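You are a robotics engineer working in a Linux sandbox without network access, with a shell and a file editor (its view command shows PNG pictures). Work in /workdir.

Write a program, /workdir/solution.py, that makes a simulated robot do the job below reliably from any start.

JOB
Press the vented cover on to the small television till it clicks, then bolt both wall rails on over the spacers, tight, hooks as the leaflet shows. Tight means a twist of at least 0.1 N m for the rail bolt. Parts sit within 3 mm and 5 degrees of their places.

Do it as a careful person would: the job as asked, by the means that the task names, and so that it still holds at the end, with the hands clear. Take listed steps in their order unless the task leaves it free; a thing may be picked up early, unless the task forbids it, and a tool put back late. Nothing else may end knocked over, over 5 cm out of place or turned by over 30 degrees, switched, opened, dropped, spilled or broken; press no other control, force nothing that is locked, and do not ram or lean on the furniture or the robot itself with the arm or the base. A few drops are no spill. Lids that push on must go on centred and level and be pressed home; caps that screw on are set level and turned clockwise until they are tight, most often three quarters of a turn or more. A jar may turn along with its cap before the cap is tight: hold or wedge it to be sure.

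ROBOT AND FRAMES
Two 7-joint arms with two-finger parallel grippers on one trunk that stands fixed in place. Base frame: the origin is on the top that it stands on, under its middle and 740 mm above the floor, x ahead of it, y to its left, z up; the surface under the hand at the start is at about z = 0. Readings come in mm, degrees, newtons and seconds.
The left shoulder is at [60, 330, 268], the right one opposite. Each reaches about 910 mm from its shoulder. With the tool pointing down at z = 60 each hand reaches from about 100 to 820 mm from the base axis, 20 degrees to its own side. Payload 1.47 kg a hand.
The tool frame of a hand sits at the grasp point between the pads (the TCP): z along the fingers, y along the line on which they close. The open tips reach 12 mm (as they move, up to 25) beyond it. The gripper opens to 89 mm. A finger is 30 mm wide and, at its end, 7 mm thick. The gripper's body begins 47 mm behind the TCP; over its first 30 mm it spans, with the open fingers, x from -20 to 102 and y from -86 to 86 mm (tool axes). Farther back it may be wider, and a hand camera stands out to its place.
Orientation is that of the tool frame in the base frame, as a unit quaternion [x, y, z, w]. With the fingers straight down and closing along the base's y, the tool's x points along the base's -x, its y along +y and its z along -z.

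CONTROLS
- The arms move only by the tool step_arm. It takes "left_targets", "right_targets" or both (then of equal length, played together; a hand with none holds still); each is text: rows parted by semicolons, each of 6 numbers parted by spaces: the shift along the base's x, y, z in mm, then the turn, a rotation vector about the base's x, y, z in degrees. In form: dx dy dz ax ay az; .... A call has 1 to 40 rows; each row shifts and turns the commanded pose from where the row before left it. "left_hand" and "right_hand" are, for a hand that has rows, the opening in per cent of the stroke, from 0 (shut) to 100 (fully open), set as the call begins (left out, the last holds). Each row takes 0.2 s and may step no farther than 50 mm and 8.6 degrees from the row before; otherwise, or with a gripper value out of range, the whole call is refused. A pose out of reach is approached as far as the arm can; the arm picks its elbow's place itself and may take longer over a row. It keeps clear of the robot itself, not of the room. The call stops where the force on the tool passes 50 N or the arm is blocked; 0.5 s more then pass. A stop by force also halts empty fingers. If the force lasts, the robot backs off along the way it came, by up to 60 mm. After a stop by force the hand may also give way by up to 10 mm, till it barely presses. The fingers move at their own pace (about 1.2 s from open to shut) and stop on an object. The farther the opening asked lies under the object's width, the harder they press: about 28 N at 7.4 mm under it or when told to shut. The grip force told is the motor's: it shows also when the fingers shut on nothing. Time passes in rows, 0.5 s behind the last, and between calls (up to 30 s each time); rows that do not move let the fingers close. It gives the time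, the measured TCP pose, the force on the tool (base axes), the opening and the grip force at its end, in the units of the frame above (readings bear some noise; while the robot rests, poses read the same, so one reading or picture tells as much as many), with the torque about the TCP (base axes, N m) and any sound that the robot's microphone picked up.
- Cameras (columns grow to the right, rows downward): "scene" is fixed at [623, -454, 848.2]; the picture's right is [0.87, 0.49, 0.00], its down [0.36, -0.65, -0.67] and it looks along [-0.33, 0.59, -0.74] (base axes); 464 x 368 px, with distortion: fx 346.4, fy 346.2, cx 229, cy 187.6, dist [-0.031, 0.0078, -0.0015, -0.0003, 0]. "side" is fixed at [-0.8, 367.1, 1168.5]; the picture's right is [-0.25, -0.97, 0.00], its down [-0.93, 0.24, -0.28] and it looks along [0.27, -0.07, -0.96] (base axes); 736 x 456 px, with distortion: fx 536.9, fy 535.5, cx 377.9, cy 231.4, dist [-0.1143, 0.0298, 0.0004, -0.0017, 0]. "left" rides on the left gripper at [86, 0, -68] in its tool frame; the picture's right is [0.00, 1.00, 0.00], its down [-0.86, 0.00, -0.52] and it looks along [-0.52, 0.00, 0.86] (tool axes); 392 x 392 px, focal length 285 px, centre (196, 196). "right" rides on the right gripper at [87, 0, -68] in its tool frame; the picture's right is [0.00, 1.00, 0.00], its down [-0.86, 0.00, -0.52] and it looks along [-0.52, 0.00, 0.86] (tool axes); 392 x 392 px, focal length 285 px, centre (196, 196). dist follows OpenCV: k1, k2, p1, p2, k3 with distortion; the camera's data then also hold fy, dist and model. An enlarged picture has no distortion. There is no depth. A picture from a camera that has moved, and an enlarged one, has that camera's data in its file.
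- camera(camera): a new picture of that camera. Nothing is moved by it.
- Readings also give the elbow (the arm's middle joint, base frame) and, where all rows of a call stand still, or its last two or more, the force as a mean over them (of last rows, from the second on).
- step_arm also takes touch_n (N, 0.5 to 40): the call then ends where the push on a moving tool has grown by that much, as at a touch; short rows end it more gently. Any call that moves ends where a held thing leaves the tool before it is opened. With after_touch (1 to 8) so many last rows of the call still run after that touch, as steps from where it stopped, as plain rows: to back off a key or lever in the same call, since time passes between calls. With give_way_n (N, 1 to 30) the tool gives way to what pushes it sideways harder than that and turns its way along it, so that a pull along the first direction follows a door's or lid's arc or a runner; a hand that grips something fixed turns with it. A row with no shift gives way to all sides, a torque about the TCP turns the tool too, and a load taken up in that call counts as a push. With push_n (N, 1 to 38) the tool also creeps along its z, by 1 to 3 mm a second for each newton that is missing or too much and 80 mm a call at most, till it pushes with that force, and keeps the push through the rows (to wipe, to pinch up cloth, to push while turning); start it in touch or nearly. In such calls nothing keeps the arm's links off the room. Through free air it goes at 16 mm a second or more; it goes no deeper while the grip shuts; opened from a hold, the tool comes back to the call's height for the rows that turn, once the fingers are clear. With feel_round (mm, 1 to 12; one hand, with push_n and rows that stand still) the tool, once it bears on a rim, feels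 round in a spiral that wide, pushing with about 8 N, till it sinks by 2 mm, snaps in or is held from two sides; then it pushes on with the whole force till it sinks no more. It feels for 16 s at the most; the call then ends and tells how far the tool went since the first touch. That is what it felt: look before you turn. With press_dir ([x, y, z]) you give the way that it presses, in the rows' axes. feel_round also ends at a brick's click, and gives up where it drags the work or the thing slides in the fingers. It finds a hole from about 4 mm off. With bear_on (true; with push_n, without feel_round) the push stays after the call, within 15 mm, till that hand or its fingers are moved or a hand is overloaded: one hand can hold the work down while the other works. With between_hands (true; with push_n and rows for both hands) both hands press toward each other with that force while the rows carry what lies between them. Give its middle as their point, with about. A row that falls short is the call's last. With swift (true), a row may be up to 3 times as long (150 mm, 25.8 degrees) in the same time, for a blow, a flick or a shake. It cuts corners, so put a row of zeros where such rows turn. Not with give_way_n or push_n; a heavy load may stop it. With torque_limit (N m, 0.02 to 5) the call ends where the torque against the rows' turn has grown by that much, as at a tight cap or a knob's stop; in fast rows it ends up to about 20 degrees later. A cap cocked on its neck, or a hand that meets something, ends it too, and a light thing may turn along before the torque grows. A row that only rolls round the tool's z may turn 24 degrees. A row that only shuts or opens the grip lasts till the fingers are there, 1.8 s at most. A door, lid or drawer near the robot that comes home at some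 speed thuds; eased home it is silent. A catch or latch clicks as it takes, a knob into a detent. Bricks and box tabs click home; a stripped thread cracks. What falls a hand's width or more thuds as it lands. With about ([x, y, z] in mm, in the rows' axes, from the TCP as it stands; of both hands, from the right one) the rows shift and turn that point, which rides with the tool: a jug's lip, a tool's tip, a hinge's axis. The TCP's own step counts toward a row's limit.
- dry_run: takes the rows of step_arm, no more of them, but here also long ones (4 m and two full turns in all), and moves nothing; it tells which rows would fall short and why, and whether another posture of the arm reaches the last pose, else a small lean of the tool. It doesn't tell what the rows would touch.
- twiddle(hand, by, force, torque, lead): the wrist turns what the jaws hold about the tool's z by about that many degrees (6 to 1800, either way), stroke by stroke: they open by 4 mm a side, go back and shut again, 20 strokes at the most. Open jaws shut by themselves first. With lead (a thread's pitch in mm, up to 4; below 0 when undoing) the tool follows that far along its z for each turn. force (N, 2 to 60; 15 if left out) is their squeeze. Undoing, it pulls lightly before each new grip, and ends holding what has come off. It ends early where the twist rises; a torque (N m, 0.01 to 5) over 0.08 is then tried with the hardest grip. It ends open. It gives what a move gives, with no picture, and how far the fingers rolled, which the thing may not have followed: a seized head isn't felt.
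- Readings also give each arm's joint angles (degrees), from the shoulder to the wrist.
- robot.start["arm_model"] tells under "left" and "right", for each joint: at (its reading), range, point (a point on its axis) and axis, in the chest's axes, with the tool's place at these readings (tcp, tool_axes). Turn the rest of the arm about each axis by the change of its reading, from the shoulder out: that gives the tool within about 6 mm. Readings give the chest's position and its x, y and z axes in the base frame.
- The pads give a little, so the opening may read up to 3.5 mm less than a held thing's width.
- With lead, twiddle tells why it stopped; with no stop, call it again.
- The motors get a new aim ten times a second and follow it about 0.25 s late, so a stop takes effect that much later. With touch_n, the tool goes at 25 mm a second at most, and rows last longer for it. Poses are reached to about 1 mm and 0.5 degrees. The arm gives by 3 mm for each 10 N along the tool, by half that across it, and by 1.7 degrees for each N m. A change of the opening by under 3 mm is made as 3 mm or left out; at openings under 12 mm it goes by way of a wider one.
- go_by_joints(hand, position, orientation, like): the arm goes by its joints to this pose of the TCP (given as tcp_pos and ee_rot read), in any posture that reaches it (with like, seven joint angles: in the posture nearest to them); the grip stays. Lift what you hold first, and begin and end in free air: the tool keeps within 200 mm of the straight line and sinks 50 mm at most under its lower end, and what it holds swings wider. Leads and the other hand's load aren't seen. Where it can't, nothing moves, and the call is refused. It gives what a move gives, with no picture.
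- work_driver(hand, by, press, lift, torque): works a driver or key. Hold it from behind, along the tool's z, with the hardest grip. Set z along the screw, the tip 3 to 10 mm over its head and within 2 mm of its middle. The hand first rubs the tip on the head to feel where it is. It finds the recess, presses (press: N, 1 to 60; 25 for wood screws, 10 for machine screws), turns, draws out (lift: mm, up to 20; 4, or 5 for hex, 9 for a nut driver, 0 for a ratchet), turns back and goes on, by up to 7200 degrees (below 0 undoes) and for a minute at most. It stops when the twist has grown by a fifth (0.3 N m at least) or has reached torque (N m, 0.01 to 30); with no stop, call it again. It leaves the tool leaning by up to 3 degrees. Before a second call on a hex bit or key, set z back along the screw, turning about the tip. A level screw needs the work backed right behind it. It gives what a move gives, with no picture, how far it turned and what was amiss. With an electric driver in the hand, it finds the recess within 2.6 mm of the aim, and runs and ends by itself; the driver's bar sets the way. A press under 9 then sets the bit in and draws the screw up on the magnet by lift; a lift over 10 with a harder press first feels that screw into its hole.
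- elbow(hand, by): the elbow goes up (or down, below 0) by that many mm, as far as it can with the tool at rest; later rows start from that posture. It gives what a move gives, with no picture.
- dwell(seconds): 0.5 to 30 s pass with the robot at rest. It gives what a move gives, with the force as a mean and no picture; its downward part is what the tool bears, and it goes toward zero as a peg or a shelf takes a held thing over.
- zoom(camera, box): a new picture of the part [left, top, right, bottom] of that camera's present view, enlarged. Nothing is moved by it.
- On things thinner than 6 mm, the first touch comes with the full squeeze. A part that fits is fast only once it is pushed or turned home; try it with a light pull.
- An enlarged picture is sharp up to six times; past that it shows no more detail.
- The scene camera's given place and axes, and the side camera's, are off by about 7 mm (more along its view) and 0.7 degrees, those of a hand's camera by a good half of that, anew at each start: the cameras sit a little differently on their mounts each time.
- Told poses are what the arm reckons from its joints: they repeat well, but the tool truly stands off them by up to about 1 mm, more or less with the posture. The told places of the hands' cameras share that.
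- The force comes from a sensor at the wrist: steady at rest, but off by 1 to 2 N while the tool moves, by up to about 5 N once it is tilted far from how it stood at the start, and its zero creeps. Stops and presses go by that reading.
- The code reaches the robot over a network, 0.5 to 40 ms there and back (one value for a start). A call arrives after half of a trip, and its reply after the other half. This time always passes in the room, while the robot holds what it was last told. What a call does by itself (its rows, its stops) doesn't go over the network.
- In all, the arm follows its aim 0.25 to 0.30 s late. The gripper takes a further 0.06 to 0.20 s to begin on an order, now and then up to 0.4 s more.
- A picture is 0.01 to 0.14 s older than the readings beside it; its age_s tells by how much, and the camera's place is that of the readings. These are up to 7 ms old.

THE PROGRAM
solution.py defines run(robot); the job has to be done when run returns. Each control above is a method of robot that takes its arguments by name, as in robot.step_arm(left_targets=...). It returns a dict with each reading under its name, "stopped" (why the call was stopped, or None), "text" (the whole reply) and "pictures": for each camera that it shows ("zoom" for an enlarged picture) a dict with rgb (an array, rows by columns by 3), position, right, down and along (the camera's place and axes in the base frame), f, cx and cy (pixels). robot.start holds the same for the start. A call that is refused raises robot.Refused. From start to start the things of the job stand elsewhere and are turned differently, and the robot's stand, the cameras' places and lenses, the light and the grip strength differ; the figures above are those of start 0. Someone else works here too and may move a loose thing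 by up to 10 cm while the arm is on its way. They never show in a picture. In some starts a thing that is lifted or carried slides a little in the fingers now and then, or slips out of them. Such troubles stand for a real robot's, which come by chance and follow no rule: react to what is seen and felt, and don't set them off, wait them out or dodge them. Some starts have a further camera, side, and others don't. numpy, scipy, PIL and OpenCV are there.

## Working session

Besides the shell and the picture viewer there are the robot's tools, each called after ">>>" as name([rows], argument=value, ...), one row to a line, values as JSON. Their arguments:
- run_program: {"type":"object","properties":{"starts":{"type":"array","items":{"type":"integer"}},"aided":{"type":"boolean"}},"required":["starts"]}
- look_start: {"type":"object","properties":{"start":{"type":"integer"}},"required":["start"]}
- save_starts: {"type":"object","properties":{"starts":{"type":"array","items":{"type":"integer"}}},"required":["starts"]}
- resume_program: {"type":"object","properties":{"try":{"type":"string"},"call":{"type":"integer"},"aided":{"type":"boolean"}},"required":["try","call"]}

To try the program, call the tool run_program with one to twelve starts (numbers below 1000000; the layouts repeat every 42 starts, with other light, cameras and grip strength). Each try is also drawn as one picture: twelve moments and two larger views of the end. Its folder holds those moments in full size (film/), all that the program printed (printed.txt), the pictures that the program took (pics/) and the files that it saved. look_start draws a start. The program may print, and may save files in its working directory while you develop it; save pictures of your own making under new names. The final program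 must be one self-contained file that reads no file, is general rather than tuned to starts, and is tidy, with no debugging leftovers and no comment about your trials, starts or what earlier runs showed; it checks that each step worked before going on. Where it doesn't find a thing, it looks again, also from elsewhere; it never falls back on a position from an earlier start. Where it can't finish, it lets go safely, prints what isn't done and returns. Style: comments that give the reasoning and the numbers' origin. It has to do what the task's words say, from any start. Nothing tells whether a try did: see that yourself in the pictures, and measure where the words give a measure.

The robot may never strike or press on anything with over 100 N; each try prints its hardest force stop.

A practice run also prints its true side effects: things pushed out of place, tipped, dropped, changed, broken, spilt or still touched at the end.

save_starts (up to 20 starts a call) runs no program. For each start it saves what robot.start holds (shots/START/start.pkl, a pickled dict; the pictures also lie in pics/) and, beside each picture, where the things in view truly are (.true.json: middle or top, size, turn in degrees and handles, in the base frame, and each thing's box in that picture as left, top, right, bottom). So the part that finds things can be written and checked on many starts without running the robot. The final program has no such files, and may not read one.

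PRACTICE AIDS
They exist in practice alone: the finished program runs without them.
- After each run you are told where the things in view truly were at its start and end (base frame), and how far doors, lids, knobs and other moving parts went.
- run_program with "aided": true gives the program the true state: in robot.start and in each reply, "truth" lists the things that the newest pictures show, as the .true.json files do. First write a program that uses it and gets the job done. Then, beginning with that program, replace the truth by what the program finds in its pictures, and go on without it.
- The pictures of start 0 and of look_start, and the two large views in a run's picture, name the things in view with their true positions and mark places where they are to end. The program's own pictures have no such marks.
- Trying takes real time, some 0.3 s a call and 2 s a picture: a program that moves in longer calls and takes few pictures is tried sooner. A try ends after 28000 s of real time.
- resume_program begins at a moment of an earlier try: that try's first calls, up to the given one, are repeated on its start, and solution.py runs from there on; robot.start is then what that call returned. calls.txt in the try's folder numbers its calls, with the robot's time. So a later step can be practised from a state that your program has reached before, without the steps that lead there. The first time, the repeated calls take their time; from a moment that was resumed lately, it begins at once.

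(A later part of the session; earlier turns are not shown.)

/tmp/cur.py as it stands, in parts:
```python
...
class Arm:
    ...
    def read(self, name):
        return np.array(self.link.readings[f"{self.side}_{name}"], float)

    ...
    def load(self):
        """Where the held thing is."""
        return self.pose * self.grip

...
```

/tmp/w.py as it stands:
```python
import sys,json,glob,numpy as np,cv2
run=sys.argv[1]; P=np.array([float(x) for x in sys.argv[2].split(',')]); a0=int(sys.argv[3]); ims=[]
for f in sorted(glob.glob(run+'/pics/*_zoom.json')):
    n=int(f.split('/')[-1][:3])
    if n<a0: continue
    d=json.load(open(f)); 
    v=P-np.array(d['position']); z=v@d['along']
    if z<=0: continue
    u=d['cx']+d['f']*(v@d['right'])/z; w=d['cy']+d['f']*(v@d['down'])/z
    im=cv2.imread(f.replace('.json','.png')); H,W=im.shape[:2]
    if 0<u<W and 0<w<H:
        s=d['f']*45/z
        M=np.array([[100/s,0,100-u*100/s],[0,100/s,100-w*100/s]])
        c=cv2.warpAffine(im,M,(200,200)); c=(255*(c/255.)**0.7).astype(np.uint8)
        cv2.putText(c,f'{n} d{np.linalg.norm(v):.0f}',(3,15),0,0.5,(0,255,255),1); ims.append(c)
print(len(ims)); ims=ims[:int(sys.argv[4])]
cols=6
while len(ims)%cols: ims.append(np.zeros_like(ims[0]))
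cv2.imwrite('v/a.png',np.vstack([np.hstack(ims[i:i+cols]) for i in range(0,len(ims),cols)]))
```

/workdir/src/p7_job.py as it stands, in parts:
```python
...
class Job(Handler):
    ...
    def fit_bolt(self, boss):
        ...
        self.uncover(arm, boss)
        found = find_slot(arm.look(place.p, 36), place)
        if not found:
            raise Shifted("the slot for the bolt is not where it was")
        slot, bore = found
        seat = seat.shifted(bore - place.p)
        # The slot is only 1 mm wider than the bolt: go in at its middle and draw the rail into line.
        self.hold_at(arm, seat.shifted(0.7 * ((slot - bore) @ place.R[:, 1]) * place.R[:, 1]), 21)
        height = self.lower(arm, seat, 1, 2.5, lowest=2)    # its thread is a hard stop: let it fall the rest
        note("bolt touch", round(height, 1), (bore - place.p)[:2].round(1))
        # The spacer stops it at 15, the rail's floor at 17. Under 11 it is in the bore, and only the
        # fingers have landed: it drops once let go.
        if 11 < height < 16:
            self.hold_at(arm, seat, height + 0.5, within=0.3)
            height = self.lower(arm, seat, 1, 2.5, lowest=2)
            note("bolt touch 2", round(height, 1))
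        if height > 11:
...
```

```bash
cd /workdir; grep -v -E '^[0-9]+ [0-9.]+ s [a-z_]+$' runs/059_start417/calls.txt | head; awk '{printf "%s:%s:%s ", $1,$2,substr($4,1,2)}' runs/059_start417/calls.txt; echo; cat runs/059_start417/printed.txt; ls runs/059_start417/film
```

```text
1:1.0:st 2:1.9:st 3:4.3:go 4:6.8:go 5:10.2:go 6:10.2:zo 7:10.2:zo 8:11.9:go 9:13.4:go 10:15.6:go 11:17.8:go 12:17.8:zo 13:19.5:go 14:20.6:go 15:20.6:zo 16:21.6:go 17:22.9:go 18:22.9:zo 19:25.2:go 20:25.2:zo 21:26.4:go 22:26.4:zo 23:28.4:go 24:28.4:zo 25:30.2:go 26:30.2:zo 27:32.5:go 28:32.5:zo 29:37.5:go 30:39.4:go 31:41.3:go 32:43.8:go 33:46.1:go 34:46.1:zo 35:48.0:go 36:48.1:zo 37:49.4:go 38:49.4:zo 39:51.7:go 40:51.7:zo 41:53.0:go 42:53.0:zo 43:55.4:go 44:55.4:zo 45:57.5:go 46:57.6:zo 47:60.7:go 48:60.7:zo 49:66.7:go 50:69.0:go 51:69.0:zo 52:69.0:zo 53:69.0:zo 54:69.1:zo 55:74.7:go 56:76.5:go 57:76.5:zo 58:76.6:zo 59:76.6:zo 60:76.6:zo 61:82.4:go 62:85.0:go 63:85.0:zo 64:85.0:zo 65:85.1:zo 66:85.1:zo 67:90.4:go 68:93.3:go 69:93.3:zo 70:93.3:zo 71:93.3:zo 72:93.4:zo 73:98.1:go 74:100.7:go 75:100.7:zo 76:101.7:zo 77:101.8:dr 78:104.1:st 79:104.1:zo 80:105.1:st 81:106.0:st 82:107.0:st 83:107.9:st 84:108.9:st 85:111.2:st 86:112.8:st 87:114.5:st 88:114.5:zo 89:116.2:go 90:117.7:go 91:117.7:zo 92:118.9:st 93:120.8:st 94:122.2:st 95:123.5:st 96:125.5:st 97:127.0:st 98:128.8:go 99:130.2:go 100:130.2:zo 101:131.0:zo 102:131.1:dr 103:132.2:st 104:132.2:zo 105:133.2:st 106:134.1:st 107:135.1:st 108:136.0:st 109:136.9:st 110:138.9:st 111:140.2:st 112:140.2:zo 113:141.6:st 114:141.6:zo 115:144.0:go 116:146.3:go 117:146.3:zo 118:146.4:zo 119:147.6:st 120:148.5:st 121:149.5:st 122:150.4:st 123:151.4:st 124:154.9:st 125:156.0:st 126:157.4:st 127:157.4:zo 128:160.8:go 129:164.0:go 130:164.0:zo 131:164.7:zo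 132:164.8:dr 133:165.9:st 134:165.9:zo 135:166.9:st 136:168.8:st 137:170.2:st 138:170.2:zo 139:171.6:st 140:171.6:zo 141:174.1:go 142:175.7:go 143:175.7:zo 144:175.8:zo 145:177.7:st 146:178.7:st 147:179.6:st 148:180.6:st 149:181.5:st 150:185.0:st 151:186.1:st 152:187.5:st 153:187.5:zo 154:191.6:go 155:192.4:go 156:192.5:zo 157:193.1:zo 158:193.1:dr 159:194.3:st 160:194.3:zo 161:195.3:st 162:196.2:st 163:197.2:st 164:198.1:st 165:200.0:st 166:201.4:st 167:201.4:zo 168:202.8:st 169:202.8:zo 170:204.6:go 171:204.6:zo 172:204.7:zo 173:205.8:st 174:206.8:st 175:210.2:st 176:211.3:st 177:212.7:st 178:212.7:zo 179:215.8:go 180:215.8:zo 181:216.5:zo 182:216.6:dr 183:217.7:st 184:217.7:zo 185:218.7:st 186:220.6:st 187:222.0:st 188:222.0:zo 189:223.4:st 190:223.4:zo 191:225.9:go 192:225.9:zo 193:226.0:zo 194:227.9:st 195:228.8:st 196:229.8:st 197:230.7:st 198:231.7:st 199:235.2:st 200:236.3:st 201:237.5:st 202:237.5:zo 203:239.2:go 204:240.5:go 205:240.5:zo 206:241.7:zo 207:241.8:dr 208:243.1:st 209:243.1:zo 210:244.1:st 211:246.4:st 212:247.6:st 213:249.3:st 214:249.3:zo 215:251.2:go 216:251.3:zo 217:252.4:st 218:252.5:zo 219:253.6:st 220:254.8:st 221:258.7:st 222:259.9:st 223:261.6:st 224:261.6:zo 225:261.6:zo 226:263.7:go 227:265.3:go 228:267.1:go 229:268.8:go 230:270.4:go 231:270.4:zo 232:271.4:zo 233:271.4:dr 234:272.8:st 235:272.8:zo 236:273.8:st 237:274.7:st 238:275.7:st 239:276.6:st 240:277.6:st 241:279.9:st 242:281.2:st 243:283.0:st 244:283.0:zo 245:284.7:go 246:286.4:go 247:286.4:zo 248:287.6:st 249:287.6:zo 250:288.8:st 251:289.9:st 252:294.0:st 253:295.1:st 254:296.9:st 255:296.9:zo 256:296.9:zo 257:298.8:go 258:300.8:go 259:300.8:zo 260:301.6:zo 261:301.6:dr 262:302.8:st 263:302.8:zo 264:303.8:st 265:304.7:st 266:305.6:st 267:306.6:st 268:307.5:st 269:309.5:st 270:310.6:st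 271:310.6:zo 272:312.0:st 273:312.0:zo 274:314.3:go 275:315.5:go 276:315.5:zo 277:315.6:zo 278:317.3:st 279:318.3:st 280:319.2:st 281:320.2:st 282:321.1:st 283:325.8:st 284:327.1:st 285:328.2:st 286:328.2:zo 287:331.3:go 288:331.3:zo 289:332.1:zo 290:332.2:dr 291:334.1:st 292:334.1:zo 293:335.1:st 294:336.0:st 295:338.0:st 296:339.3:st 297:339.3:zo 298:340.7:st 299:340.7:zo 300:342.9:go 301:345.1:go 302:345.1:zo 303:346.9:st 304:346.9:zo 305:348.1:st 306:352.9:st 307:353.9:st 308:355.2:st 309:355.2:zo 310:360.3:go 311:361.2:go 312:361.2:zo 313:362.2:zo 314:362.2:dr 315:363.4:st 316:363.4:zo 317:364.4:st 318:365.3:st 319:367.2:st 320:368.6:st 321:368.6:zo 322:370.0:st 323:370.0:zo 324:372.4:go 325:375.9:go 326:375.9:zo 327:375.9:zo 328:377.1:st 329:380.1:st 330:381.0:st 331:381.9:st 332:382.9:st 333:383.8:st 334:384.8:st 335:386.2:st 336:391.8:st 337:392.7:st 338:393.9:st 339:393.9:zo 340:396.7:go 341:398.2:go 342:398.2:zo 343:399.0:zo 344:399.0:dr 345:401.0:st 346:401.0:zo 347:401.9:st 348:402.9:st 349:403.8:st 350:405.8:st 351:407.1:st 352:407.1:zo 353:408.5:st 354:408.5:zo 355:410.4:go 356:412.1:go 357:412.1:zo 358:412.2:zo 359:413.3:st 360:417.9:st 361:418.8:st 362:420.1:st 363:420.2:zo 364:422.1:go 365:422.1:zo 366:422.2:dr 367:423.6:st 368:423.6:zo 369:424.6:st 370:428.6:st 371:430.4:st 372:430.4:zo 373:432.0:st 374:432.0:zo 375:433.6:go 376:433.6:zo 377:433.6:zo 378:434.6:st 379:456.2:wo 380:459.1:st 381:460.7:st 382:460.7:zo 383:461.8:go 384:461.8:zo 385:461.9:zo 386:463.0:st 387:485.0:wo 388:487.7:st 389:489.3:st 390:489.3:zo 391:491.0:go 392:491.0:zo 393:491.1:zo 394:492.1:st 395:493.0:st 396:493.9:st 397:494.9:st 398:519.9:wo 399:522.9:st 400:524.4:st 401:524.4:zo 402:526.2:go 403:527.2:go 404:527.2:zo 405:527.2:zo 406:528.3:st 407:552.3:wo 408:555.3:st 409:556.8:st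 410:556.8:zo 411:557.8:go 412:559.4:go 413:559.4:zo 414:559.4:zo 415:560.6:st 416:565.5:st 417:566.6:st 418:568.6:st 419:571.1:go 420:572.8:go 
Done: the cover is on and both rails are bolted tight.
00_0s.png
01_23s.png
02_49s.png
03_82s.png
04_111s.png
05_140s.png
06_176s.png
07_218s.png
08_273s.png
09_354s.png
10_456s.png
11_573s.png
```

View /workdir/runs/059_start417/film.png

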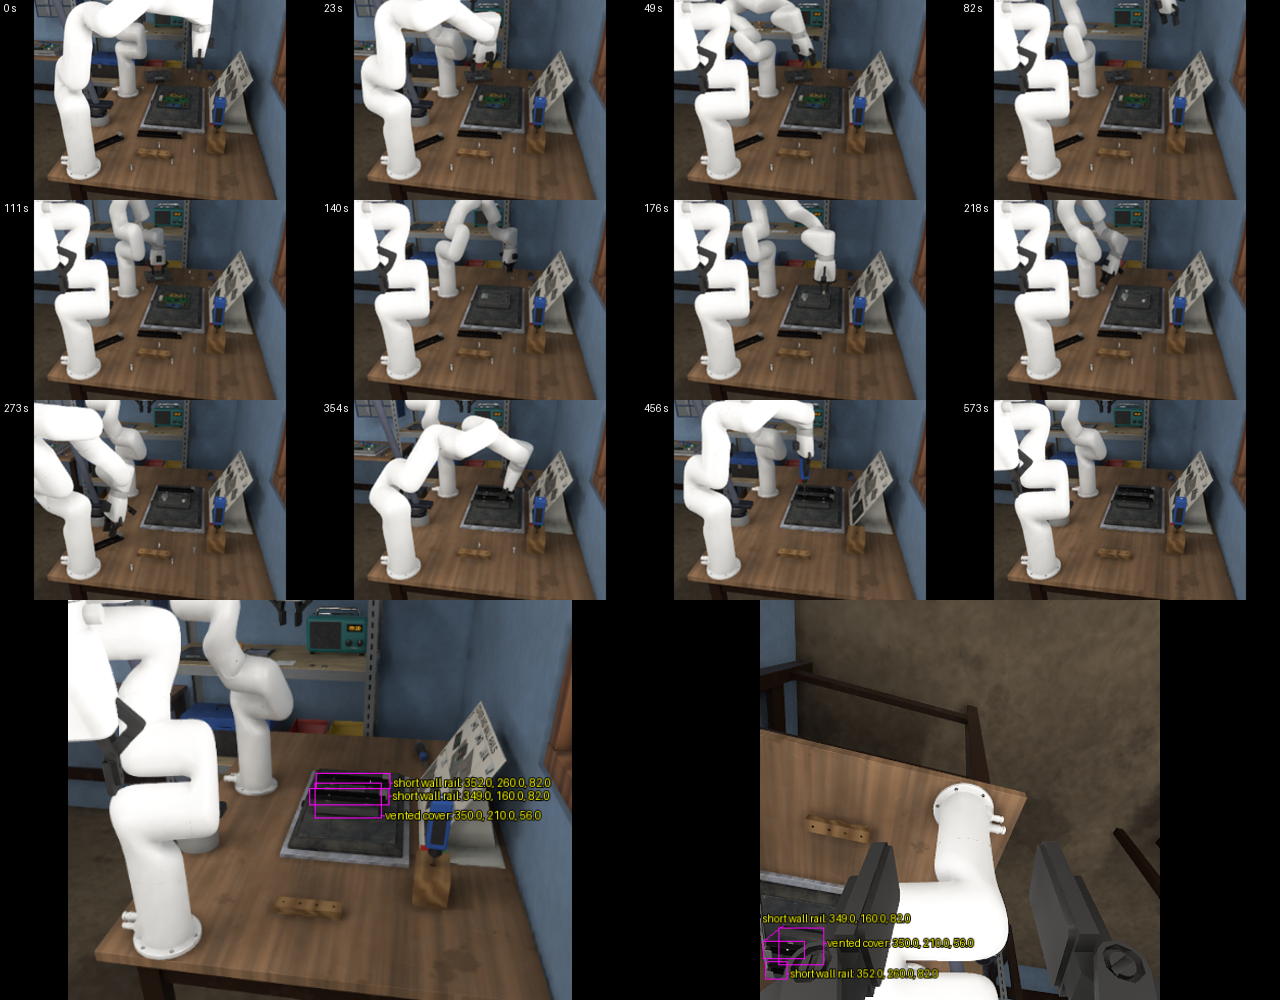

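```bash
cd /workdir && cat > solution.py <<'E'
def run(robot):
    print(robot.start["text"])
E
```

```text
(no output)
```

>>> resume_program(try="059_start417", call=329)

```text
start 417: the program ran to its end; ended at 380 s after 0 calls; force stops 0; side effects: wt bolt1 is still touched; picture: runs/060_start417/film.png
truly, at the start (base frame, mm): rail spacer middle [405.0, 725.0, 7.0], turned -130.0 degrees; rail spacer middle [134.0, 396.0, 7.0], turned -93.0 degrees; rail spacer middle [540.0, 465.0, 7.0], turned -124.0 degrees; rail spacer middle [427.0, 600.0, 7.0], turned -164.0 degrees; short wall rail middle [310.0, -74.0, 13.0], turned -87.0 degrees; short wall rail middle [79.0, -186.0, 13.0], turned -43.0 degrees; vented cover middle [198.0, 593.0, 19.0], turned 19.0 degrees; rail bolt middle [386.0, -253.0, 13.0], turned 54.0 degrees; rail bolt middle [467.0, -173.0, 13.0], turned 40.0 degrees; rail bolt middle [239.0, -311.0, 13.0], turned 73.0 degrees; rail bolt middle [322.0, -160.0, 13.0], turned 177.0 degrees; electric cross screwdriver middle [554.0, -115.0, 159.0], turned -93.0 degrees; way bar (green end pushed in: it drives in; red: o middle [549.0, -115.0, 108.0], slid to 5.0 (shut -5.0, open 5.0); electric cross screwdriver shaft middle [555.0, -115.0, 55.0], turned to 0.0 degrees (shut 0.0, open 360.0); tool block middle [555.0, -115.0, 35.0], turned -93.0 degrees; leaflet middle [631.0, 210.0, 133.0], turned -90.0 degrees
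truly, at the end (base frame, mm): rail spacer middle [299.0, 160.0, 62.0], turned 178.0 degrees; rail spacer middle [300.0, 260.0, 62.0], turned -139.0 degrees; rail spacer middle [400.0, 160.0, 62.0], turned -134.0 degrees; short wall rail middle [351.0, 261.0, 82.0], turned -90.0 degrees; short wall rail middle [349.0, 160.0, 82.0], turned -90.0 degrees; vented cover middle [350.0, 210.0, 56.0], turned -90.0 degrees; rail bolt middle [300.0, 160.0, 67.0], turned 103.0 degrees; rail bolt middle [303.0, 261.0, 82.0], turned -135.0 degrees; rail bolt middle [322.0, -160.0, 13.0], turned 177.0 degrees; small television middle [357.0, 210.0, 33.0], turned -90.0 degrees; leaflet middle [631.0, 210.0, 133.0], turned -90.0 degrees; cross screwdriver middle [558.0, 599.0, 15.0], turned -81.0 degrees
truly, parts that move: way bar (green end pushed in: it drives in; red: o slides from -5 (shut) to 5 (open) mm: 5 at the start, 5 to 5 on the way, 5 at the end; electric cross screwdriver shaft turns from 0 (shut) to 360 (open) degrees: 0 at the start, 0 to 0 on the way, 0 at the end
time: 380.1
left_tcp_pos: [125.0, 571.4, 450.2]
left_ee_rot: [0.794, 0.608, 0.001, -0.002]
left_ft_force: [0.5, 0.0, 0.8]
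left_wrist_torque: [0.01, 0.07, 0.0]
left_opening: 42.3
left_finger_force: 0.0
left_joint angles: [-74.1, -37.6, -0.4, 112.4, -0.3, 105.0, 0.4]
left_elbow: [21.8, 198.1, 532.2]
right_tcp_pos: [298.6, 261.1, 105.4]
right_ee_rot: [1.0, -0.001, -0.01, -0.001]
right_ft_force: [0.6, -0.1, 1.1]
right_wrist_torque: [0.01, 0.08, -0.02]
right_opening: 10.4
right_finger_force: 28.0
right_joint angles: [67.7, 40.0, 0.0, 80.4, 1.3, 60.0, 67.1]
right_elbow: [146.9, -119.1, 459.0]
right joints allow a turn about the tool's z of: [120.0, -270.0]
chest position: [0.1, -0.1, 268.1]
chest axes: [[1.0, 0.0, 0.0], [0.0, 1.0, 0.0], [0.0, 0.0, 1.0]]
stopped in row 12 (right hand): the force on the tool changed by as much as was asked; the commanded pose now lies on the row's line, as far along as the tool got
```

>>> resume_program(try="059_start417", call=328)

```text
start 417: the program ran to its end; ended at 377 s after 0 calls; force stops 0; side effects: wt bolt1 is still touched; picture: runs/061_start417/film.png
truly, at the start (base frame, mm): rail spacer middle [405.0, 725.0, 7.0], turned -130.0 degrees; rail spacer middle [134.0, 396.0, 7.0], turned -93.0 degrees; rail spacer middle [540.0, 465.0, 7.0], turned -124.0 degrees; rail spacer middle [427.0, 600.0, 7.0], turned -164.0 degrees; short wall rail middle [310.0, -74.0, 13.0], turned -87.0 degrees; short wall rail middle [79.0, -186.0, 13.0], turned -43.0 degrees; vented cover middle [198.0, 593.0, 19.0], turned 19.0 degrees; rail bolt middle [386.0, -253.0, 13.0], turned 54.0 degrees; rail bolt middle [467.0, -173.0, 13.0], turned 40.0 degrees; rail bolt middle [239.0, -311.0, 13.0], turned 73.0 degrees; rail bolt middle [322.0, -160.0, 13.0], turned 177.0 degrees; electric cross screwdriver middle [554.0, -115.0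, 159.0], turned -93.0 degrees; way bar (green end pushed in: it drives in; red: o middle [549.0, -115.0, 108.0], slid to 5.0 (shut -5.0, open 5.0); electric cross screwdriver shaft middle [555.0, -115.0, 55.0], turned to 0.0 degrees (shut 0.0, open 360.0); tool block middle [555.0, -115.0, 35.0], turned -93.0 degrees; leaflet middle [631.0, 210.0, 133.0], turned -90.0 degrees
truly, at the end (base frame, mm): rail spacer middle [299.0, 160.0, 62.0], turned 178.0 degrees; rail spacer middle [300.0, 260.0, 62.0], turned -139.0 degrees; rail spacer middle [400.0, 160.0, 62.0], turned -134.0 degrees; short wall rail middle [351.0, 261.0, 82.0], turned -90.0 degrees; short wall rail middle [349.0, 160.0, 82.0], turned -90.0 degrees; vented cover middle [350.0, 210.0, 56.0], turned -90.0 degrees; rail bolt middle [300.0, 160.0, 67.0], turned 103.0 degrees; rail bolt middle [303.0, 260.0, 91.0], turned -135.0 degrees; rail bolt middle [322.0, -160.0, 13.0], turned 177.0 degrees; small television middle [357.0, 210.0, 33.0], turned -90.0 degrees; leaflet middle [631.0, 210.0, 133.0], turned -90.0 degrees; cross screwdriver middle [558.0, 599.0, 15.0], turned -81.0 degrees
truly, parts that move: way bar (green end pushed in: it drives in; red: o slides from -5 (shut) to 5 (open) mm: 5 at the start, 5 to 5 on the way, 5 at the end; electric cross screwdriver shaft turns from 0 (shut) to 360 (open) degrees: 0 at the start, 0 to 0 on the way, 0 at the end
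time: 377.1
left_tcp_pos: [125.0, 571.4, 450.2]
left_ee_rot: [0.794, 0.608, 0.001, -0.002]
left_ft_force: [0.6, 0.1, 0.8]
left_wrist_torque: [-0.01, 0.08, 0.0]
left_opening: 42.3
left_finger_force: 0.0
left_joint angles: [-74.1, -37.6, -0.4, 112.4, -0.3, 105.0, 0.4]
left_elbow: [21.8, 198.1, 532.2]
right_tcp_pos: [298.4, 260.3, 114.3]
right_ee_rot: [1.0, -0.001, -0.01, -0.001]
right_ft_force: [0.7, -0.2, 0.6]
right_wrist_torque: [0.01, 0.11, -0.01]
right_opening: 10.4
right_finger_force: 28.0
right_joint angles: [67.7, 39.2, -0.1, 80.3, 1.3, 60.9, 67.1]
right_elbow: [145.9, -121.1, 462.0]
right joints allow a turn about the tool's z of: [120.0, -260.0]
chest position: [0.1, -0.1, 268.1]
chest axes: [[1.0, 0.0, 0.0], [0.0, 1.0, 0.0], [0.0, 0.0, 1.0]]
```

```bash
cd /workdir && cp final_1525.py solution.py
```

```text
(no output)
```

```bash
cd /workdir && cat > solution.py <<'E'
def run(robot):
    print("\n".join(l for l in robot.start["text"].splitlines() if not l.startswith(("left", "chest"))))
E
```

```text
(no output)
```

>>> resume_program(try="059_start417", call=336)

```text
start 417: the program ran to its end; ended at 392 s after 0 calls; force stops 0; side effects: wt bolt1 is still touched; wt rail0 is still touched; picture: runs/062_start417/film.png
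truly, at the start (base frame, mm): rail spacer middle [405.0, 725.0, 7.0], turned -130.0 degrees; rail spacer middle [134.0, 396.0, 7.0], turned -93.0 degrees; rail spacer middle [540.0, 465.0, 7.0], turned -124.0 degrees; rail spacer middle [427.0, 600.0, 7.0], turned -164.0 degrees; short wall rail middle [310.0, -74.0, 13.0], turned -87.0 degrees; short wall rail middle [79.0, -186.0, 13.0], turned -43.0 degrees; vented cover middle [198.0, 593.0, 19.0], turned 19.0 degrees; rail bolt middle [386.0, -253.0, 13.0], turned 54.0 degrees; rail bolt middle [467.0, -173.0, 13.0], turned 40.0 degrees; rail bolt middle [239.0, -311.0, 13.0], turned 73.0 degrees; rail bolt middle [322.0, -160.0, 13.0], turned 177.0 degrees; electric cross screwdriver middle [554.0, -115.0, 159.0], turned -93.0 degrees; way bar (green end pushed in: it drives in; red: o middle [549.0, -115.0, 108.0], slid to 5.0 (shut -5.0, open 5.0); electric cross screwdriver shaft middle [555.0, -115.0, 55.0], turned to 0.0 degrees (shut 0.0, open 360.0); tool block middle [555.0, -115.0, 35.0], turned -93.0 degrees; leaflet middle [631.0, 210.0, 133.0], turned -90.0 degrees
truly, at the end (base frame, mm): rail spacer middle [299.0, 261.0, 62.0], turned -139.0 degrees; short wall rail middle [351.0, 261.0, 82.0], turned -89.0 degrees; short wall rail middle [349.0, 160.0, 82.0], turned -90.0 degrees; vented cover middle [350.0, 210.0, 56.0], turned -90.0 degrees; rail bolt middle [300.0, 261.0, 77.0], turned -135.0 degrees; rail bolt middle [322.0, -160.0, 13.0], turned 177.0 degrees; small television middle [357.0, 210.0, 33.0], turned -90.0 degrees; leaflet middle [631.0, 210.0, 133.0], turned -90.0 degrees; cross screwdriver middle [558.0, 599.0, 15.0], turned -81.0 degrees
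truly, parts that move: way bar (green end pushed in: it drives in; red: o slides from -5 (shut) to 5 (open) mm: 5 at the start, 5 to 5 on the way, 5 at the end; electric cross screwdriver shaft turns from 0 (shut) to 360 (open) degrees: 0 at the start, 0 to 0 on the way, 0 at the end
time: 391.8
right_tcp_pos: [296.0, 260.7, 99.5]
right_ee_rot: [1.0, 0.001, -0.006, 0.0]
right_ft_force: [0.7, -0.2, 0.9]
right_mean force: [0.75, -0.49, 3.75]
right_wrist_torque: [0.02, 0.1, 0.0]
right_opening: 10.4
right_finger_force: 27.3
right_joint angles: [68.0, 39.9, 0.0, 81.5, 0.8, 58.9, 67.5]
right_elbow: [146.0, -118.1, 458.8]
right joints allow a turn about the tool's z of: [120.0, -270.0]
the right tool went since the first touch: [-3.1, 0.5, -5.4]
stopped in row 4 (right hand): it sank and bears again, or is held from two sides; the commanded pose is now the measured one
```

```bash
cd /workdir && cp final_1525.py solution.py; python3 /tmp/w.py runs/059_start417 300,260,78 300 24
```

```text
5
```

```bash
cd /workdir && cat > solution.py <<'E'
def run(robot):
    print("\n".join(l for l in robot.start["text"].splitlines() if not l.startswith(("left", "chest", "right_j", "right_e"))))
E
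```

```text
(no output)
```

>>> resume_program(try="059_start417", call=416)

```text
start 417: the program ran to its end; ended at 568 s after 0 calls; force stops 0; side effects: wt drill power is still touched; picture: runs/063_start417/film.png
truly, at the start (base frame, mm): rail spacer middle [405.0, 725.0, 7.0], turned -130.0 degrees; rail spacer middle [134.0, 396.0, 7.0], turned -93.0 degrees; rail spacer middle [540.0, 465.0, 7.0], turned -124.0 degrees; rail spacer middle [427.0, 600.0, 7.0], turned -164.0 degrees; short wall rail middle [310.0, -74.0, 13.0], turned -87.0 degrees; short wall rail middle [79.0, -186.0, 13.0], turned -43.0 degrees; vented cover middle [198.0, 593.0, 19.0], turned 19.0 degrees; rail bolt middle [386.0, -253.0, 13.0], turned 54.0 degrees; rail bolt middle [467.0, -173.0, 13.0], turned 40.0 degrees; rail bolt middle [239.0, -311.0, 13.0], turned 73.0 degrees; rail bolt middle [322.0, -160.0, 13.0], turned 177.0 degrees; electric cross screwdriver middle [554.0, -115.0, 159.0], turned -93.0 degrees; way bar (green end pushed in: it drives in; red: o middle [549.0, -115.0, 108.0], slid to 5.0 (shut -5.0, open 5.0); electric cross screwdriver shaft middle [555.0, -115.0, 55.0], turned to 0.0 degrees (shut 0.0, open 360.0); tool block middle [555.0, -115.0, 35.0], turned -93.0 degrees; leaflet middle [631.0, 210.0, 133.0], turned -90.0 degrees
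truly, at the end (base frame, mm): short wall rail middle [351.0, 261.0, 82.0], turned -89.0 degrees; short wall rail middle [349.0, 160.0, 82.0], turned -90.0 degrees; vented cover middle [350.0, 210.0, 56.0], turned -90.0 degrees; electric cross screwdriver middle [553.0, -115.0, 159.0], turned -93.0 degrees; way bar (green end pushed in: it drives in; red: o middle [548.0, -116.0, 109.0], slid to 5.0 (shut -5.0, open 5.0); electric cross screwdriver shaft middle [553.0, -116.0, 55.0], turned to -7650.4 degrees (shut 0.0, open 360.0); tool block middle [553.0, -116.0, 35.0], turned -93.0 degrees; leaflet middle [631.0, 210.0, 133.0], turned -90.0 degrees; small television middle [357.0, 210.0, 33.0], turned -90.0 degrees
truly, parts that move: way bar (green end pushed in: it drives in; red: o slides from -5 (shut) to 5 (open) mm: 5 at the start, 5 to 5 on the way, 5 at the end; electric cross screwdriver shaft turns from 0 (shut) to 360 (open) degrees: 0 at the start, -7650.4 to 0 on the way, -7650.4 at the end
time: 568.4
right_tcp_pos: [553.5, -115.8, 186.7]
right_ft_force: [0.8, -0.4, 1.8]
right_wrist_torque: [0.02, 0.26, -0.01]
right_opening: 42.0
right_finger_force: 27.6
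right joints allow a turn about the tool's z of: [150.0, -210.0]
```

```bash
cd /workdir && cp final_1525.py solution.py; ls runs/063_start417; grep -v -E '^[0-9]+ [0-9.]+ s [a-z_]+$' runs/063_start417/calls.txt | head
```

```text
calls.txt
film
film.png
printed.txt
solution.py
```

```bash
cd /workdir && wc -l runs/063_start417/calls.txt; diff <(head -416 runs/059_start417/calls.txt) runs/063_start417/calls.txt | head -20; cat > /tmp/t4.py <<'E'
import pickle,glob,re,collections
for run in sorted(glob.glob('runs/0[345]*_*')):
    try: start,log=pickle.load(open(run+'/rec.pkl','rb'))
    except Exception as e: continue
    for i,(name,kw,r) in enumerate(log):
        if isinstance(r,dict):
            s=r.get('stopped')
            if s and 'changed by as much' not in s and 'sank' not in s and name!='work_driver' : print(run[5:],i,name,{k:v for k,v in kw.items() if 'targets' not in k and k not in('like','orientation','position')},s[:110])
E
python3 /tmp/t4.py | cut -c1-230 | grep -v -i -E "snap|click" | tail -30
```

```text
416 runs/063_start417/calls.txt
355c355
< 355 410.4 s go_by_joints
---
> 355 410.3 s go_by_joints
361,416c361,416
< 361 418.8 s step_arm
< 362 420.1 s step_arm
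< 363 420.2 s zoom
< 364 422.1 s go_by_joints
< 365 422.1 s zoom
< 366 422.2 s dry_run
< 367 423.6 s step_arm
< 368 423.6 s zoom
< 369 424.6 s step_arm
< 370 428.6 s step_arm
< 371 430.4 s step_arm
< 372 430.4 s zoom
< 373 432.0 s step_arm
< 374 432.0 s zoom
< 375 433.6 s go_by_joints
042_start313 142 step_arm {} stopped in row 3 (left hand): the held thing left the tool; the commanded pose is now the measured one
042_start314 514 go_by_joints {'hand': 'right'} stopped (right hand): the held thing left the tool; the commanded pose is now the measured one
043_start315 164 step_arm {} stopped in row 2 (left hand): the held thing left the tool; the commanded pose is now the measured one
044_start311 305 step_arm {} stopped in row 6 (right hand): the held thing left the tool; the commanded pose is now the measured one
044_start315 121 step_arm {} stopped in row 3 (left hand): the held thing left the tool; the commanded pose is now the measured one
044_start315 254 step_arm {} stopped in row 3 (left hand): the held thing left the tool; the commanded pose is now the measured one
044_start317 133 step_arm {} stopped in row 3 (left hand): the held thing left the tool; the commanded pose is now the measured one
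044_start317 161 step_arm {} stopped in row 3 (left hand): the held thing left the tool; the commanded pose is now the measured one
044_start318 104 go_by_joints {'hand': 'left'} stopped (left hand): the held thing left the tool; the commanded pose is now the measured one
051_start335 74 step_arm {} stopped in row 4 (left hand): the held thing left the tool; the commanded pose is now the measured one
051_start337 124 step_arm {} stopped in row 4 (left hand): the held thing left the tool; the commanded pose is now the measured one
051_start337 299 go_by_joints {'hand': 'right'} stopped (right hand): the held thing left the tool; the commanded pose is now the measured one
051_start337 373 step_arm {'touch_n': 2.5} stopped in row 21 (left hand): the force on the tool passed its limit at 50 N (the readings are from after the
051_start339 173 go_by_joints {'hand': 'left'} stopped (left hand): the held thing left the tool; the commanded pose is now the measured one
051_start339 245 step_arm {} stopped in row 4 (right hand): the held thing left the tool; the commanded pose is now the measured one
051_start340 206 step_arm {} stopped in row 4 (left hand): the held thing left the tool; the commanded pose is now the measured one
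052_start337 162 step_arm {} stopped in row 4 (left hand): the force on the tool passed its limit at 50 N (the readings are from after the 
052_start337 221 go_by_joints {'hand': 'left'} stopped (left hand): the held thing left the tool; the commanded pose is now the measured one
053_start352 92 step_arm {} stopped in row 4 (left hand): the held thing left the tool; the commanded pose is now the measured one
053_start352 440 go_by_joints {'hand': 'right'} stopped (right hand): the held thing left the tool; the commanded pose is now the measured one
053_start356 235 go_by_joints {'hand': 'right'} stopped (right hand): the held thing left the tool; the commanded pose is now the measured one
054_start359 225 step_arm {} stopped in row 6 (left hand): the held thing left the tool; the commanded pose is now the measured one
054_start362 332 go_by_joints {'hand': 'right'} stopped (right hand): the held thing left the tool; the commanded pose is now the measured one
054_start364 237 step_arm {} stopped in row 4 (left hand): the held thing left the tool; the commanded pose is now the measured one
054_start370 245 step_arm {} stopped in row 6 (right hand): the held thing left the tool; the commanded pose is now the measured one
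057_start384 268 step_arm {} stopped in row 6 (right hand): the held thing left the tool; the commanded pose is now the measured one
057_start385 200 step_arm {} stopped in row 5 (left hand): the held thing left the tool; the commanded pose is now the measured one
057_start389 240 step_arm {} stopped in row 4 (left hand): the held thing left the tool; the commanded pose is now the measured one
057_start390 82 go_by_joints {'hand': 'left'} stopped (left hand): the held thing left the tool; the commanded pose is now the measured one
057_start391 210 step_arm {} stopped in row 4 (right hand): the held thing left the tool; the commanded pose is now the measured one
```

```bash
cd /workdir && sed -n 357,364p runs/063_start417/calls.txt; cat > solution.py <<'E'
def run(robot):
    print("\n".join(l for l in robot.start["text"].splitlines() if not l.startswith(("left", "chest", "right_j", "right_e"))))
E
```

```text
357 412.1 s zoom
358 412.2 s zoom
359 413.3 s step_arm
360 417.9 s step_arm
361 419.3 s step_arm
362 420.7 s step_arm
363 420.7 s zoom
364 422.8 s go_by_joints
```

>>> resume_program(try="059_start417", call=360)

```text
start 417: the program ran to its end; ended at 418 s after 0 calls; force stops 0; side effects: wt bolt3 is still touched; wt rail0 is still touched; picture: runs/064_start417/film.png
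truly, at the start (base frame, mm): rail spacer middle [405.0, 725.0, 7.0], turned -130.0 degrees; rail spacer middle [134.0, 396.0, 7.0], turned -93.0 degrees; rail spacer middle [540.0, 465.0, 7.0], turned -124.0 degrees; rail spacer middle [427.0, 600.0, 7.0], turned -164.0 degrees; short wall rail middle [310.0, -74.0, 13.0], turned -87.0 degrees; short wall rail middle [79.0, -186.0, 13.0], turned -43.0 degrees; vented cover middle [198.0, 593.0, 19.0], turned 19.0 degrees; rail bolt middle [386.0, -253.0, 13.0], turned 54.0 degrees; rail bolt middle [467.0, -173.0, 13.0], turned 40.0 degrees; rail bolt middle [239.0, -311.0, 13.0], turned 73.0 degrees; rail bolt middle [322.0, -160.0, 13.0], turned 177.0 degrees; electric cross screwdriver middle [554.0, -115.0, 159.0], turned -93.0 degrees; way bar (green end pushed in: it drives in; red: o middle [549.0, -115.0, 108.0], slid to 5.0 (shut -5.0, open 5.0); electric cross screwdriver shaft middle [555.0, -115.0, 55.0], turned to 0.0 degrees (shut 0.0, open 360.0); tool block middle [555.0, -115.0, 35.0], turned -93.0 degrees; leaflet middle [631.0, 210.0, 133.0], turned -90.0 degrees
truly, at the end (base frame, mm): rail spacer middle [400.0, 262.0, 62.0], turned -112.0 degrees; short wall rail middle [352.0, 261.0, 82.0], turned -90.0 degrees; short wall rail middle [349.0, 160.0, 82.0], turned -90.0 degrees; vented cover middle [350.0, 210.0, 56.0], turned -90.0 degrees; rail bolt middle [300.0, 160.0, 67.0], turned 103.0 degrees; rail bolt middle [300.0, 260.0, 67.0], turned -138.0 degrees; rail bolt middle [399.0, 262.0, 70.0], turned -165.0 degrees; small television middle [357.0, 210.0, 33.0], turned -90.0 degrees; leaflet middle [631.0, 210.0, 133.0], turned -90.0 degrees; cross screwdriver middle [558.0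, 599.0, 15.0], turned -81.0 degrees; way bar (green end pushed in: it drives in; red: o middle [549.0, -115.0, 108.0], slid to 5.0 (shut -5.0, open 5.0); electric cross screwdriver shaft middle [555.0, -115.0, 55.0], turned to 0.0 degrees (shut 0.0, open 360.0); electric cross screwdriver middle [554.0, -115.0, 159.0], turned -93.0 degrees; tool block middle [555.0, -115.0, 35.0], turned -93.0 degrees
truly, parts that move: way bar (green end pushed in: it drives in; red: o slides from -5 (shut) to 5 (open) mm: 5 at the start, 5 to 5 on the way, 5 at the end; electric cross screwdriver shaft turns from 0 (shut) to 360 (open) degrees: 0 at the start, 0 to 0 on the way, 0 at the end
time: 418.3
right_tcp_pos: [399.2, 261.5, 100.0]
right_ft_force: [1.0, -0.5, 1.0]
right_wrist_torque: [0.07, 0.14, -0.02]
right_opening: 10.4
right_finger_force: 28.0
right joints allow a turn about the tool's z of: [130.0, -250.0]
stopped in row 20 (right hand): the force on the tool changed by as much as was asked; the commanded pose now lies on the row's line, as far along as the tool got
```

```bash
cd /workdir && cp final_1525.py solution.py
```

```text
(no output)
```

```bash
cd /workdir && python3 - <<'E'
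import pickle
for run,i in (('runs/051_start337',373),('runs/052_start337',162)):
    start,log=pickle.load(open(run+'/rec.pkl','rb'))
    for k in range(i-1,i+2):
        n,kw,r=log[k]; s='left'
        print(run,k,n,{a:(b[:60]+' x%d'%(b.count(';')+1) if isinstance(b,str) else b) for a,b in kw.items()},r.get('time'),r.get(s+'_tcp_pos'),r.get(s+'_ft_force'),r.get(s+'_opening'),r.get('stopped'))
    print([l for l in open(run+'/notes.txt').read().splitlines() if i-25<int(l.split()[0])<i+4])
# how low did bolts go when lowered, and how did the call end
import glob,re,collections,numpy as np
C=collections.Counter(); Z=[]
for run in sorted(glob.glob('runs/05[347]_*')):
    try: start,log=pickle.load(open(run+'/rec.pkl','rb'))
    except Exception: continue
    for n,kw,r in log:
        if n=='step_arm' and kw.get('touch_n')==2.5 and isinstance(r,dict):
            s='left' if 'left_targets' in kw else 'right'; p=r[s+'_tcp_pos']
            if p[2]>80: C[bool(r['stopped'])]+=1; Z.append((round(p[2],1),bool(r['stopped']),round(r[s+'_ft_force'][2],1)))
print(C, sorted(z for z in Z if z[1]))
E
```

```text
runs/051_start337 372 step_arm {'left_targets': '-0.571 -0.418 -34.000 0.000 0.000 -0.000;0.000 0.000 0.000 0 x2'} 441.5 [298.3, 258.8, 118.5] [0.0, 0.1, 0.4] 10.8 None
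runs/051_start337 373 step_arm {'left_targets': '0.000 0.000 -0.987 0.000 -0.000 -0.000;0.000 0.000 -0.987 0. x24', 'touch_n': 2.5} 446.1 [298.4, 259.5, 98.9] [0.0, -0.2, 0.2] 10.8 stopped in row 21 (left hand): the force on the tool passed its limit at 50 N (the readings are from after the stop); the commanded pose is now the measured one
runs/051_start337 374 step_arm {'left_targets': '0.000 0.000 0.000 0.000 0.000 0.000 x1', 'left_hand': 15.765765765765765} 447.1 [298.3, 259.6, 98.9] [-0.1, 0.0, 0.3] 13.6 None
['351   ring 0.85 1.41', '351 mark 1 bolt [1.  0.4]', '359 bore 0.0 0.78', '359 measure bolt 0.78 [-0.3  1.   0. ]', '362 bore 0.0 0.67', '362 measure bolt 0.67 [-0.7 -1.5  0. ]', '365 grip bolt left 10.8 [-0.1  0.2  0.1] 0', '366 in hand bolt 0 [-0.2 -0.3  0. ] 0.0 1.0', '368 in hand bolt 1 [ 0.  0. -0.] -0.3 0.98', '371 in hand bolt 1 [-0.  0.  0.] -0.3 1.0', '372   slot 0.98 1.0 [ 1.4 -0.1]', '374 bolt touch 1.6 [-0.6 -0.3]']
runs/052_start337 161 go_by_joints {'hand': 'left x1', 'position': [468.31256732659597, 551.8255717856208, 88.78983786596699], 'like': [-17.611077838676085, 34.40543024512282, 4.570796899346967, 97.4806589671313, -31.499466151668706, 85.644394617381, 150.25483544088144], 'orientation': [0.23911761839433468, 0.8923991008325229, 0.09904576054128793, -0.36964381061438567]} 195.8 [467.9, 551.5, 89.7] [0.4, 0.2, -0.9] 15.6 None
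runs/052_start337 162 step_arm {'left_targets': '-18.371 10.607 -21.213 0.000 0.000 0.000;-18.371 10.607 -21. x4'} 197.2 [413.9, 582.5, 28.3] [0.2, 0.3, -0.3] 15.6 stopped in row 4 (left hand): the force on the tool passed its limit at 50 N (the readings are from after the stop); the commanded pose is now the measured one
runs/052_start337 163 step_arm {'left_targets': '-0.561 0.916 -2.520 0.000 0.000 0.000;0.000 0.000 0.000 0.00 x2'} 198.2 [414.3, 582.1, 28.0] [-1.1, -3.0, 5.3] 15.6 None
['138 in hand spacer 1 [ 0. -0. -0.] 0.0 0.96', '138 peek spacer off(tool) [-0.8  0.5  0.3] tilt 0 0.3 yaw ', '139   ring 1.0 1.51', '139 mark 1 boss [-0.3 -0. ]', '145 spacer touch 0.6', '148   ring 1.0 1.23', '148 mark 1 spacer [-0.1 -0.5]', '152 bore 1.0 1.0', '152 measure spacer 1.0 [-0.6  1.3  0. ]', '155 bore 1.0 1.0', '155 measure spacer 1.0 [ 0.  -0.1  0. ]', '158 grip spacer left 15.6 [ 0.1  0.8 -0.6] 10', '159 in hand spacer 0 [-0.2 -0.1  0. ] 0.0 0.99', '159 peek spacer off(tool) [-0.2  1.   0. ] tilt 0 0.1 yaw ', '161 in hand spacer 1 [ 0.  0. -0.] -0.1 0.91', '161 peek spacer off(tool) [-0.3  0.8  0.6] tilt 0 0.1 yaw ']
Counter({False: 90, True: 58}) [(99.0, True, 0.1), (99.0, True, 0.4), (99.0, True, 0.4), (99.0, True, 0.7), (99.1, True, 0.4), (99.1, True, 0.7), (99.1, True, 0.9), (99.1, True, 1.2), (99.2, True, 0.1), (99.2, True, 0.2), (99.2, True, 0.3), (99.2, True, 0.4), (99.2, True, 0.5), (99.2, True, 0.6), (99.2, True, 0.8), (99.2, True, 0.8), (99.3, True, -0.3), (99.3, True, -0.1), (99.3, True, 0.2), (99.3, True, 0.4), (99.3, True, 0.4), (99.3, True, 0.5), (99.3, True, 0.5), (99.3, True, 0.7), (99.3, True, 0.8), (99.3, True, 1.2), (99.3, True, 1.4), (99.4, True, 0.2), (99.4, True, 0.4), (99.4, True, 0.4), (99.4, True, 0.7), (99.5, True, 0.2), (99.5, True, 0.4), (99.5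, True, 0.6), (99.5, True, 0.9), (99.6, True, 0.4), (99.6, True, 0.7), (99.6, True, 0.7), (99.6, True, 0.9), (99.8, True, 1.1), (99.9, True, 0.3), (100.4, True, 0.2), (100.8, True, 0.2), (101.1, True, 0.1), (101.3, True, -2.2), (101.3, True, 0.0), (101.4, True, 0.1), (101.5, True, 0.4), (101.5, True, 0.7), (101.8, True, 0.2), (102.2, True, -0.9), (102.3, True, -0.3), (103.1, True, 0.2), (112.3, True, 0.0), (112.4, True, 0.6), (112.9, True, 0.6), (114.2, True, 0.7), (116.8, True, 1.2)]
```

```bash
cd /workdir && cat > /tmp/t5.py <<'E'
import pickle,glob,re,numpy as np
for run in sorted(glob.glob('runs/0[2345]*_*')):
    if int(run[5:8]) in (29,33,34,42,43,44,47,48,49,50,52,56): continue
    try: start,log=pickle.load(open(run+'/rec.pkl','rb'))
    except Exception as e: continue
    notes=open(run+'/notes.txt').read().splitlines()
    for i,(name,kw,r) in enumerate(log):
        if isinstance(r,dict) and 'left the tool' in (r.get('stopped') or '') and name=='go_by_joints':
            s=kw['hand']; prev=next(l[2] for l in log[i-1::-1] if isinstance(l[2],dict) and s+'_tcp_pos' in l[2])
            kind=[l.split()[2] for l in notes if l.split()[1]=='grip' and int(l.split()[0])<=i][-1]
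            # later grips of the same kind: positions
            G=[]
            for l in notes:
                w=l.split()
                if w[1]=='grip' and w[2]==kind and int(w[0])>i: G.append(np.round(log[int(w[0])-1][2][w[3]+'_tcp_pos']).astype(int).tolist())
            T=[' '.join(l.split()[2:9]) for l in notes if 'TROUBLE' in l and i<int(l.split()[0])]
            print(run[5:],kind,'from',np.round(prev[s+'_tcp_pos']).astype(int),'to',np.round(kw['position']).astype(int),'stop',np.round(r[s+'_tcp_pos']).astype(int),'next',G[:1],len(T),open(run+'/printed.txt').read().count('Done:'))
E
python3 /tmp/t5.py
```

```text
030_start190 spacer from [383 578 122] to [452 368 130] stop [446 424 128] next [[476, 484, 31]] 1 1
030_start193 spacer from [404 398 121] to [422 144 132] stop [436 238 128] next [[361, 334, 31]] 1 1
032_start212 rail from [ 327 -164  166] to [350 159 156] stop [ 346 -122  179] next [[344, -129, 27]] 1 1
032_start213 cover from [200 126 199] to [ 346 -190  143] stop [307  -3 183] next [] 8 0
036_start273 bolt from [ 236 -260  122] to [342   4 201] stop [ 281 -184  162] next [[285, -95, 43]] 2 1
037_start279 bolt from [ 471 -228  125] to [301  60 155] stop [ 438 -110  135] next [[520, -161, 43]] 3 1
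051_start337 bolt from [  79 -112  125] to [190  60 180] stop [119 -24 162] next [[104, 14, 44]] 9 0
051_start339 spacer from [330 202 121] to [403  45 155] stop [398  58 154] next [[396, 80, 31]] 2 1
053_start352 bolt from [ 409 -195  124] to [402  60 154] stop [421 -25 150] next [[202, -211, 47]] 3 1
053_start356 rail from [ 322 -356  167] to [351  60 156] stop [351  61 157] next [[348, 52, 100]] 1 1
054_start362 bolt from [ 299 -373  125] to [ 378 -185  154] stop [ 376 -214  152] next [[179, -408, 47]] 2 1
057_start390 cover from [274 523 199] to [387 344 174] stop [315 486 193] next [[303, 502, 50]] 1 1
```

```bash
cd /workdir && grep -n "lowest=2" src/*.py && sed -i 's/self.lower(arm, seat, 1, 2.5, lowest=2)/self.lower(arm, seat, 1, 2.5, lowest=4)/' src/p7_job.py && python3 final.py && diff final_1525.py solution.py; cp solution.py final_1635.py
```

```text
src/p7_job.py:184:        height = self.lower(arm, seat, 1, 2.5, lowest=2)    # its thread is a hard stop: let it fall the rest
src/p7_job.py:190:            height = self.lower(arm, seat, 1, 2.5, lowest=2)
[] 2233 lines
2110c2110
<         height = self.lower(arm, seat, 1, 2.5, lowest=2)    # its thread is a hard stop: let it fall the rest
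---
>         height = self.lower(arm, seat, 1, 2.5, lowest=4)    # its thread is a hard stop: let it fall the rest
2115c2115
<             height = self.lower(arm, seat, 1, 2.5, lowest=2)
---
>             height = self.lower(arm, seat, 1, 2.5, lowest=4)
```

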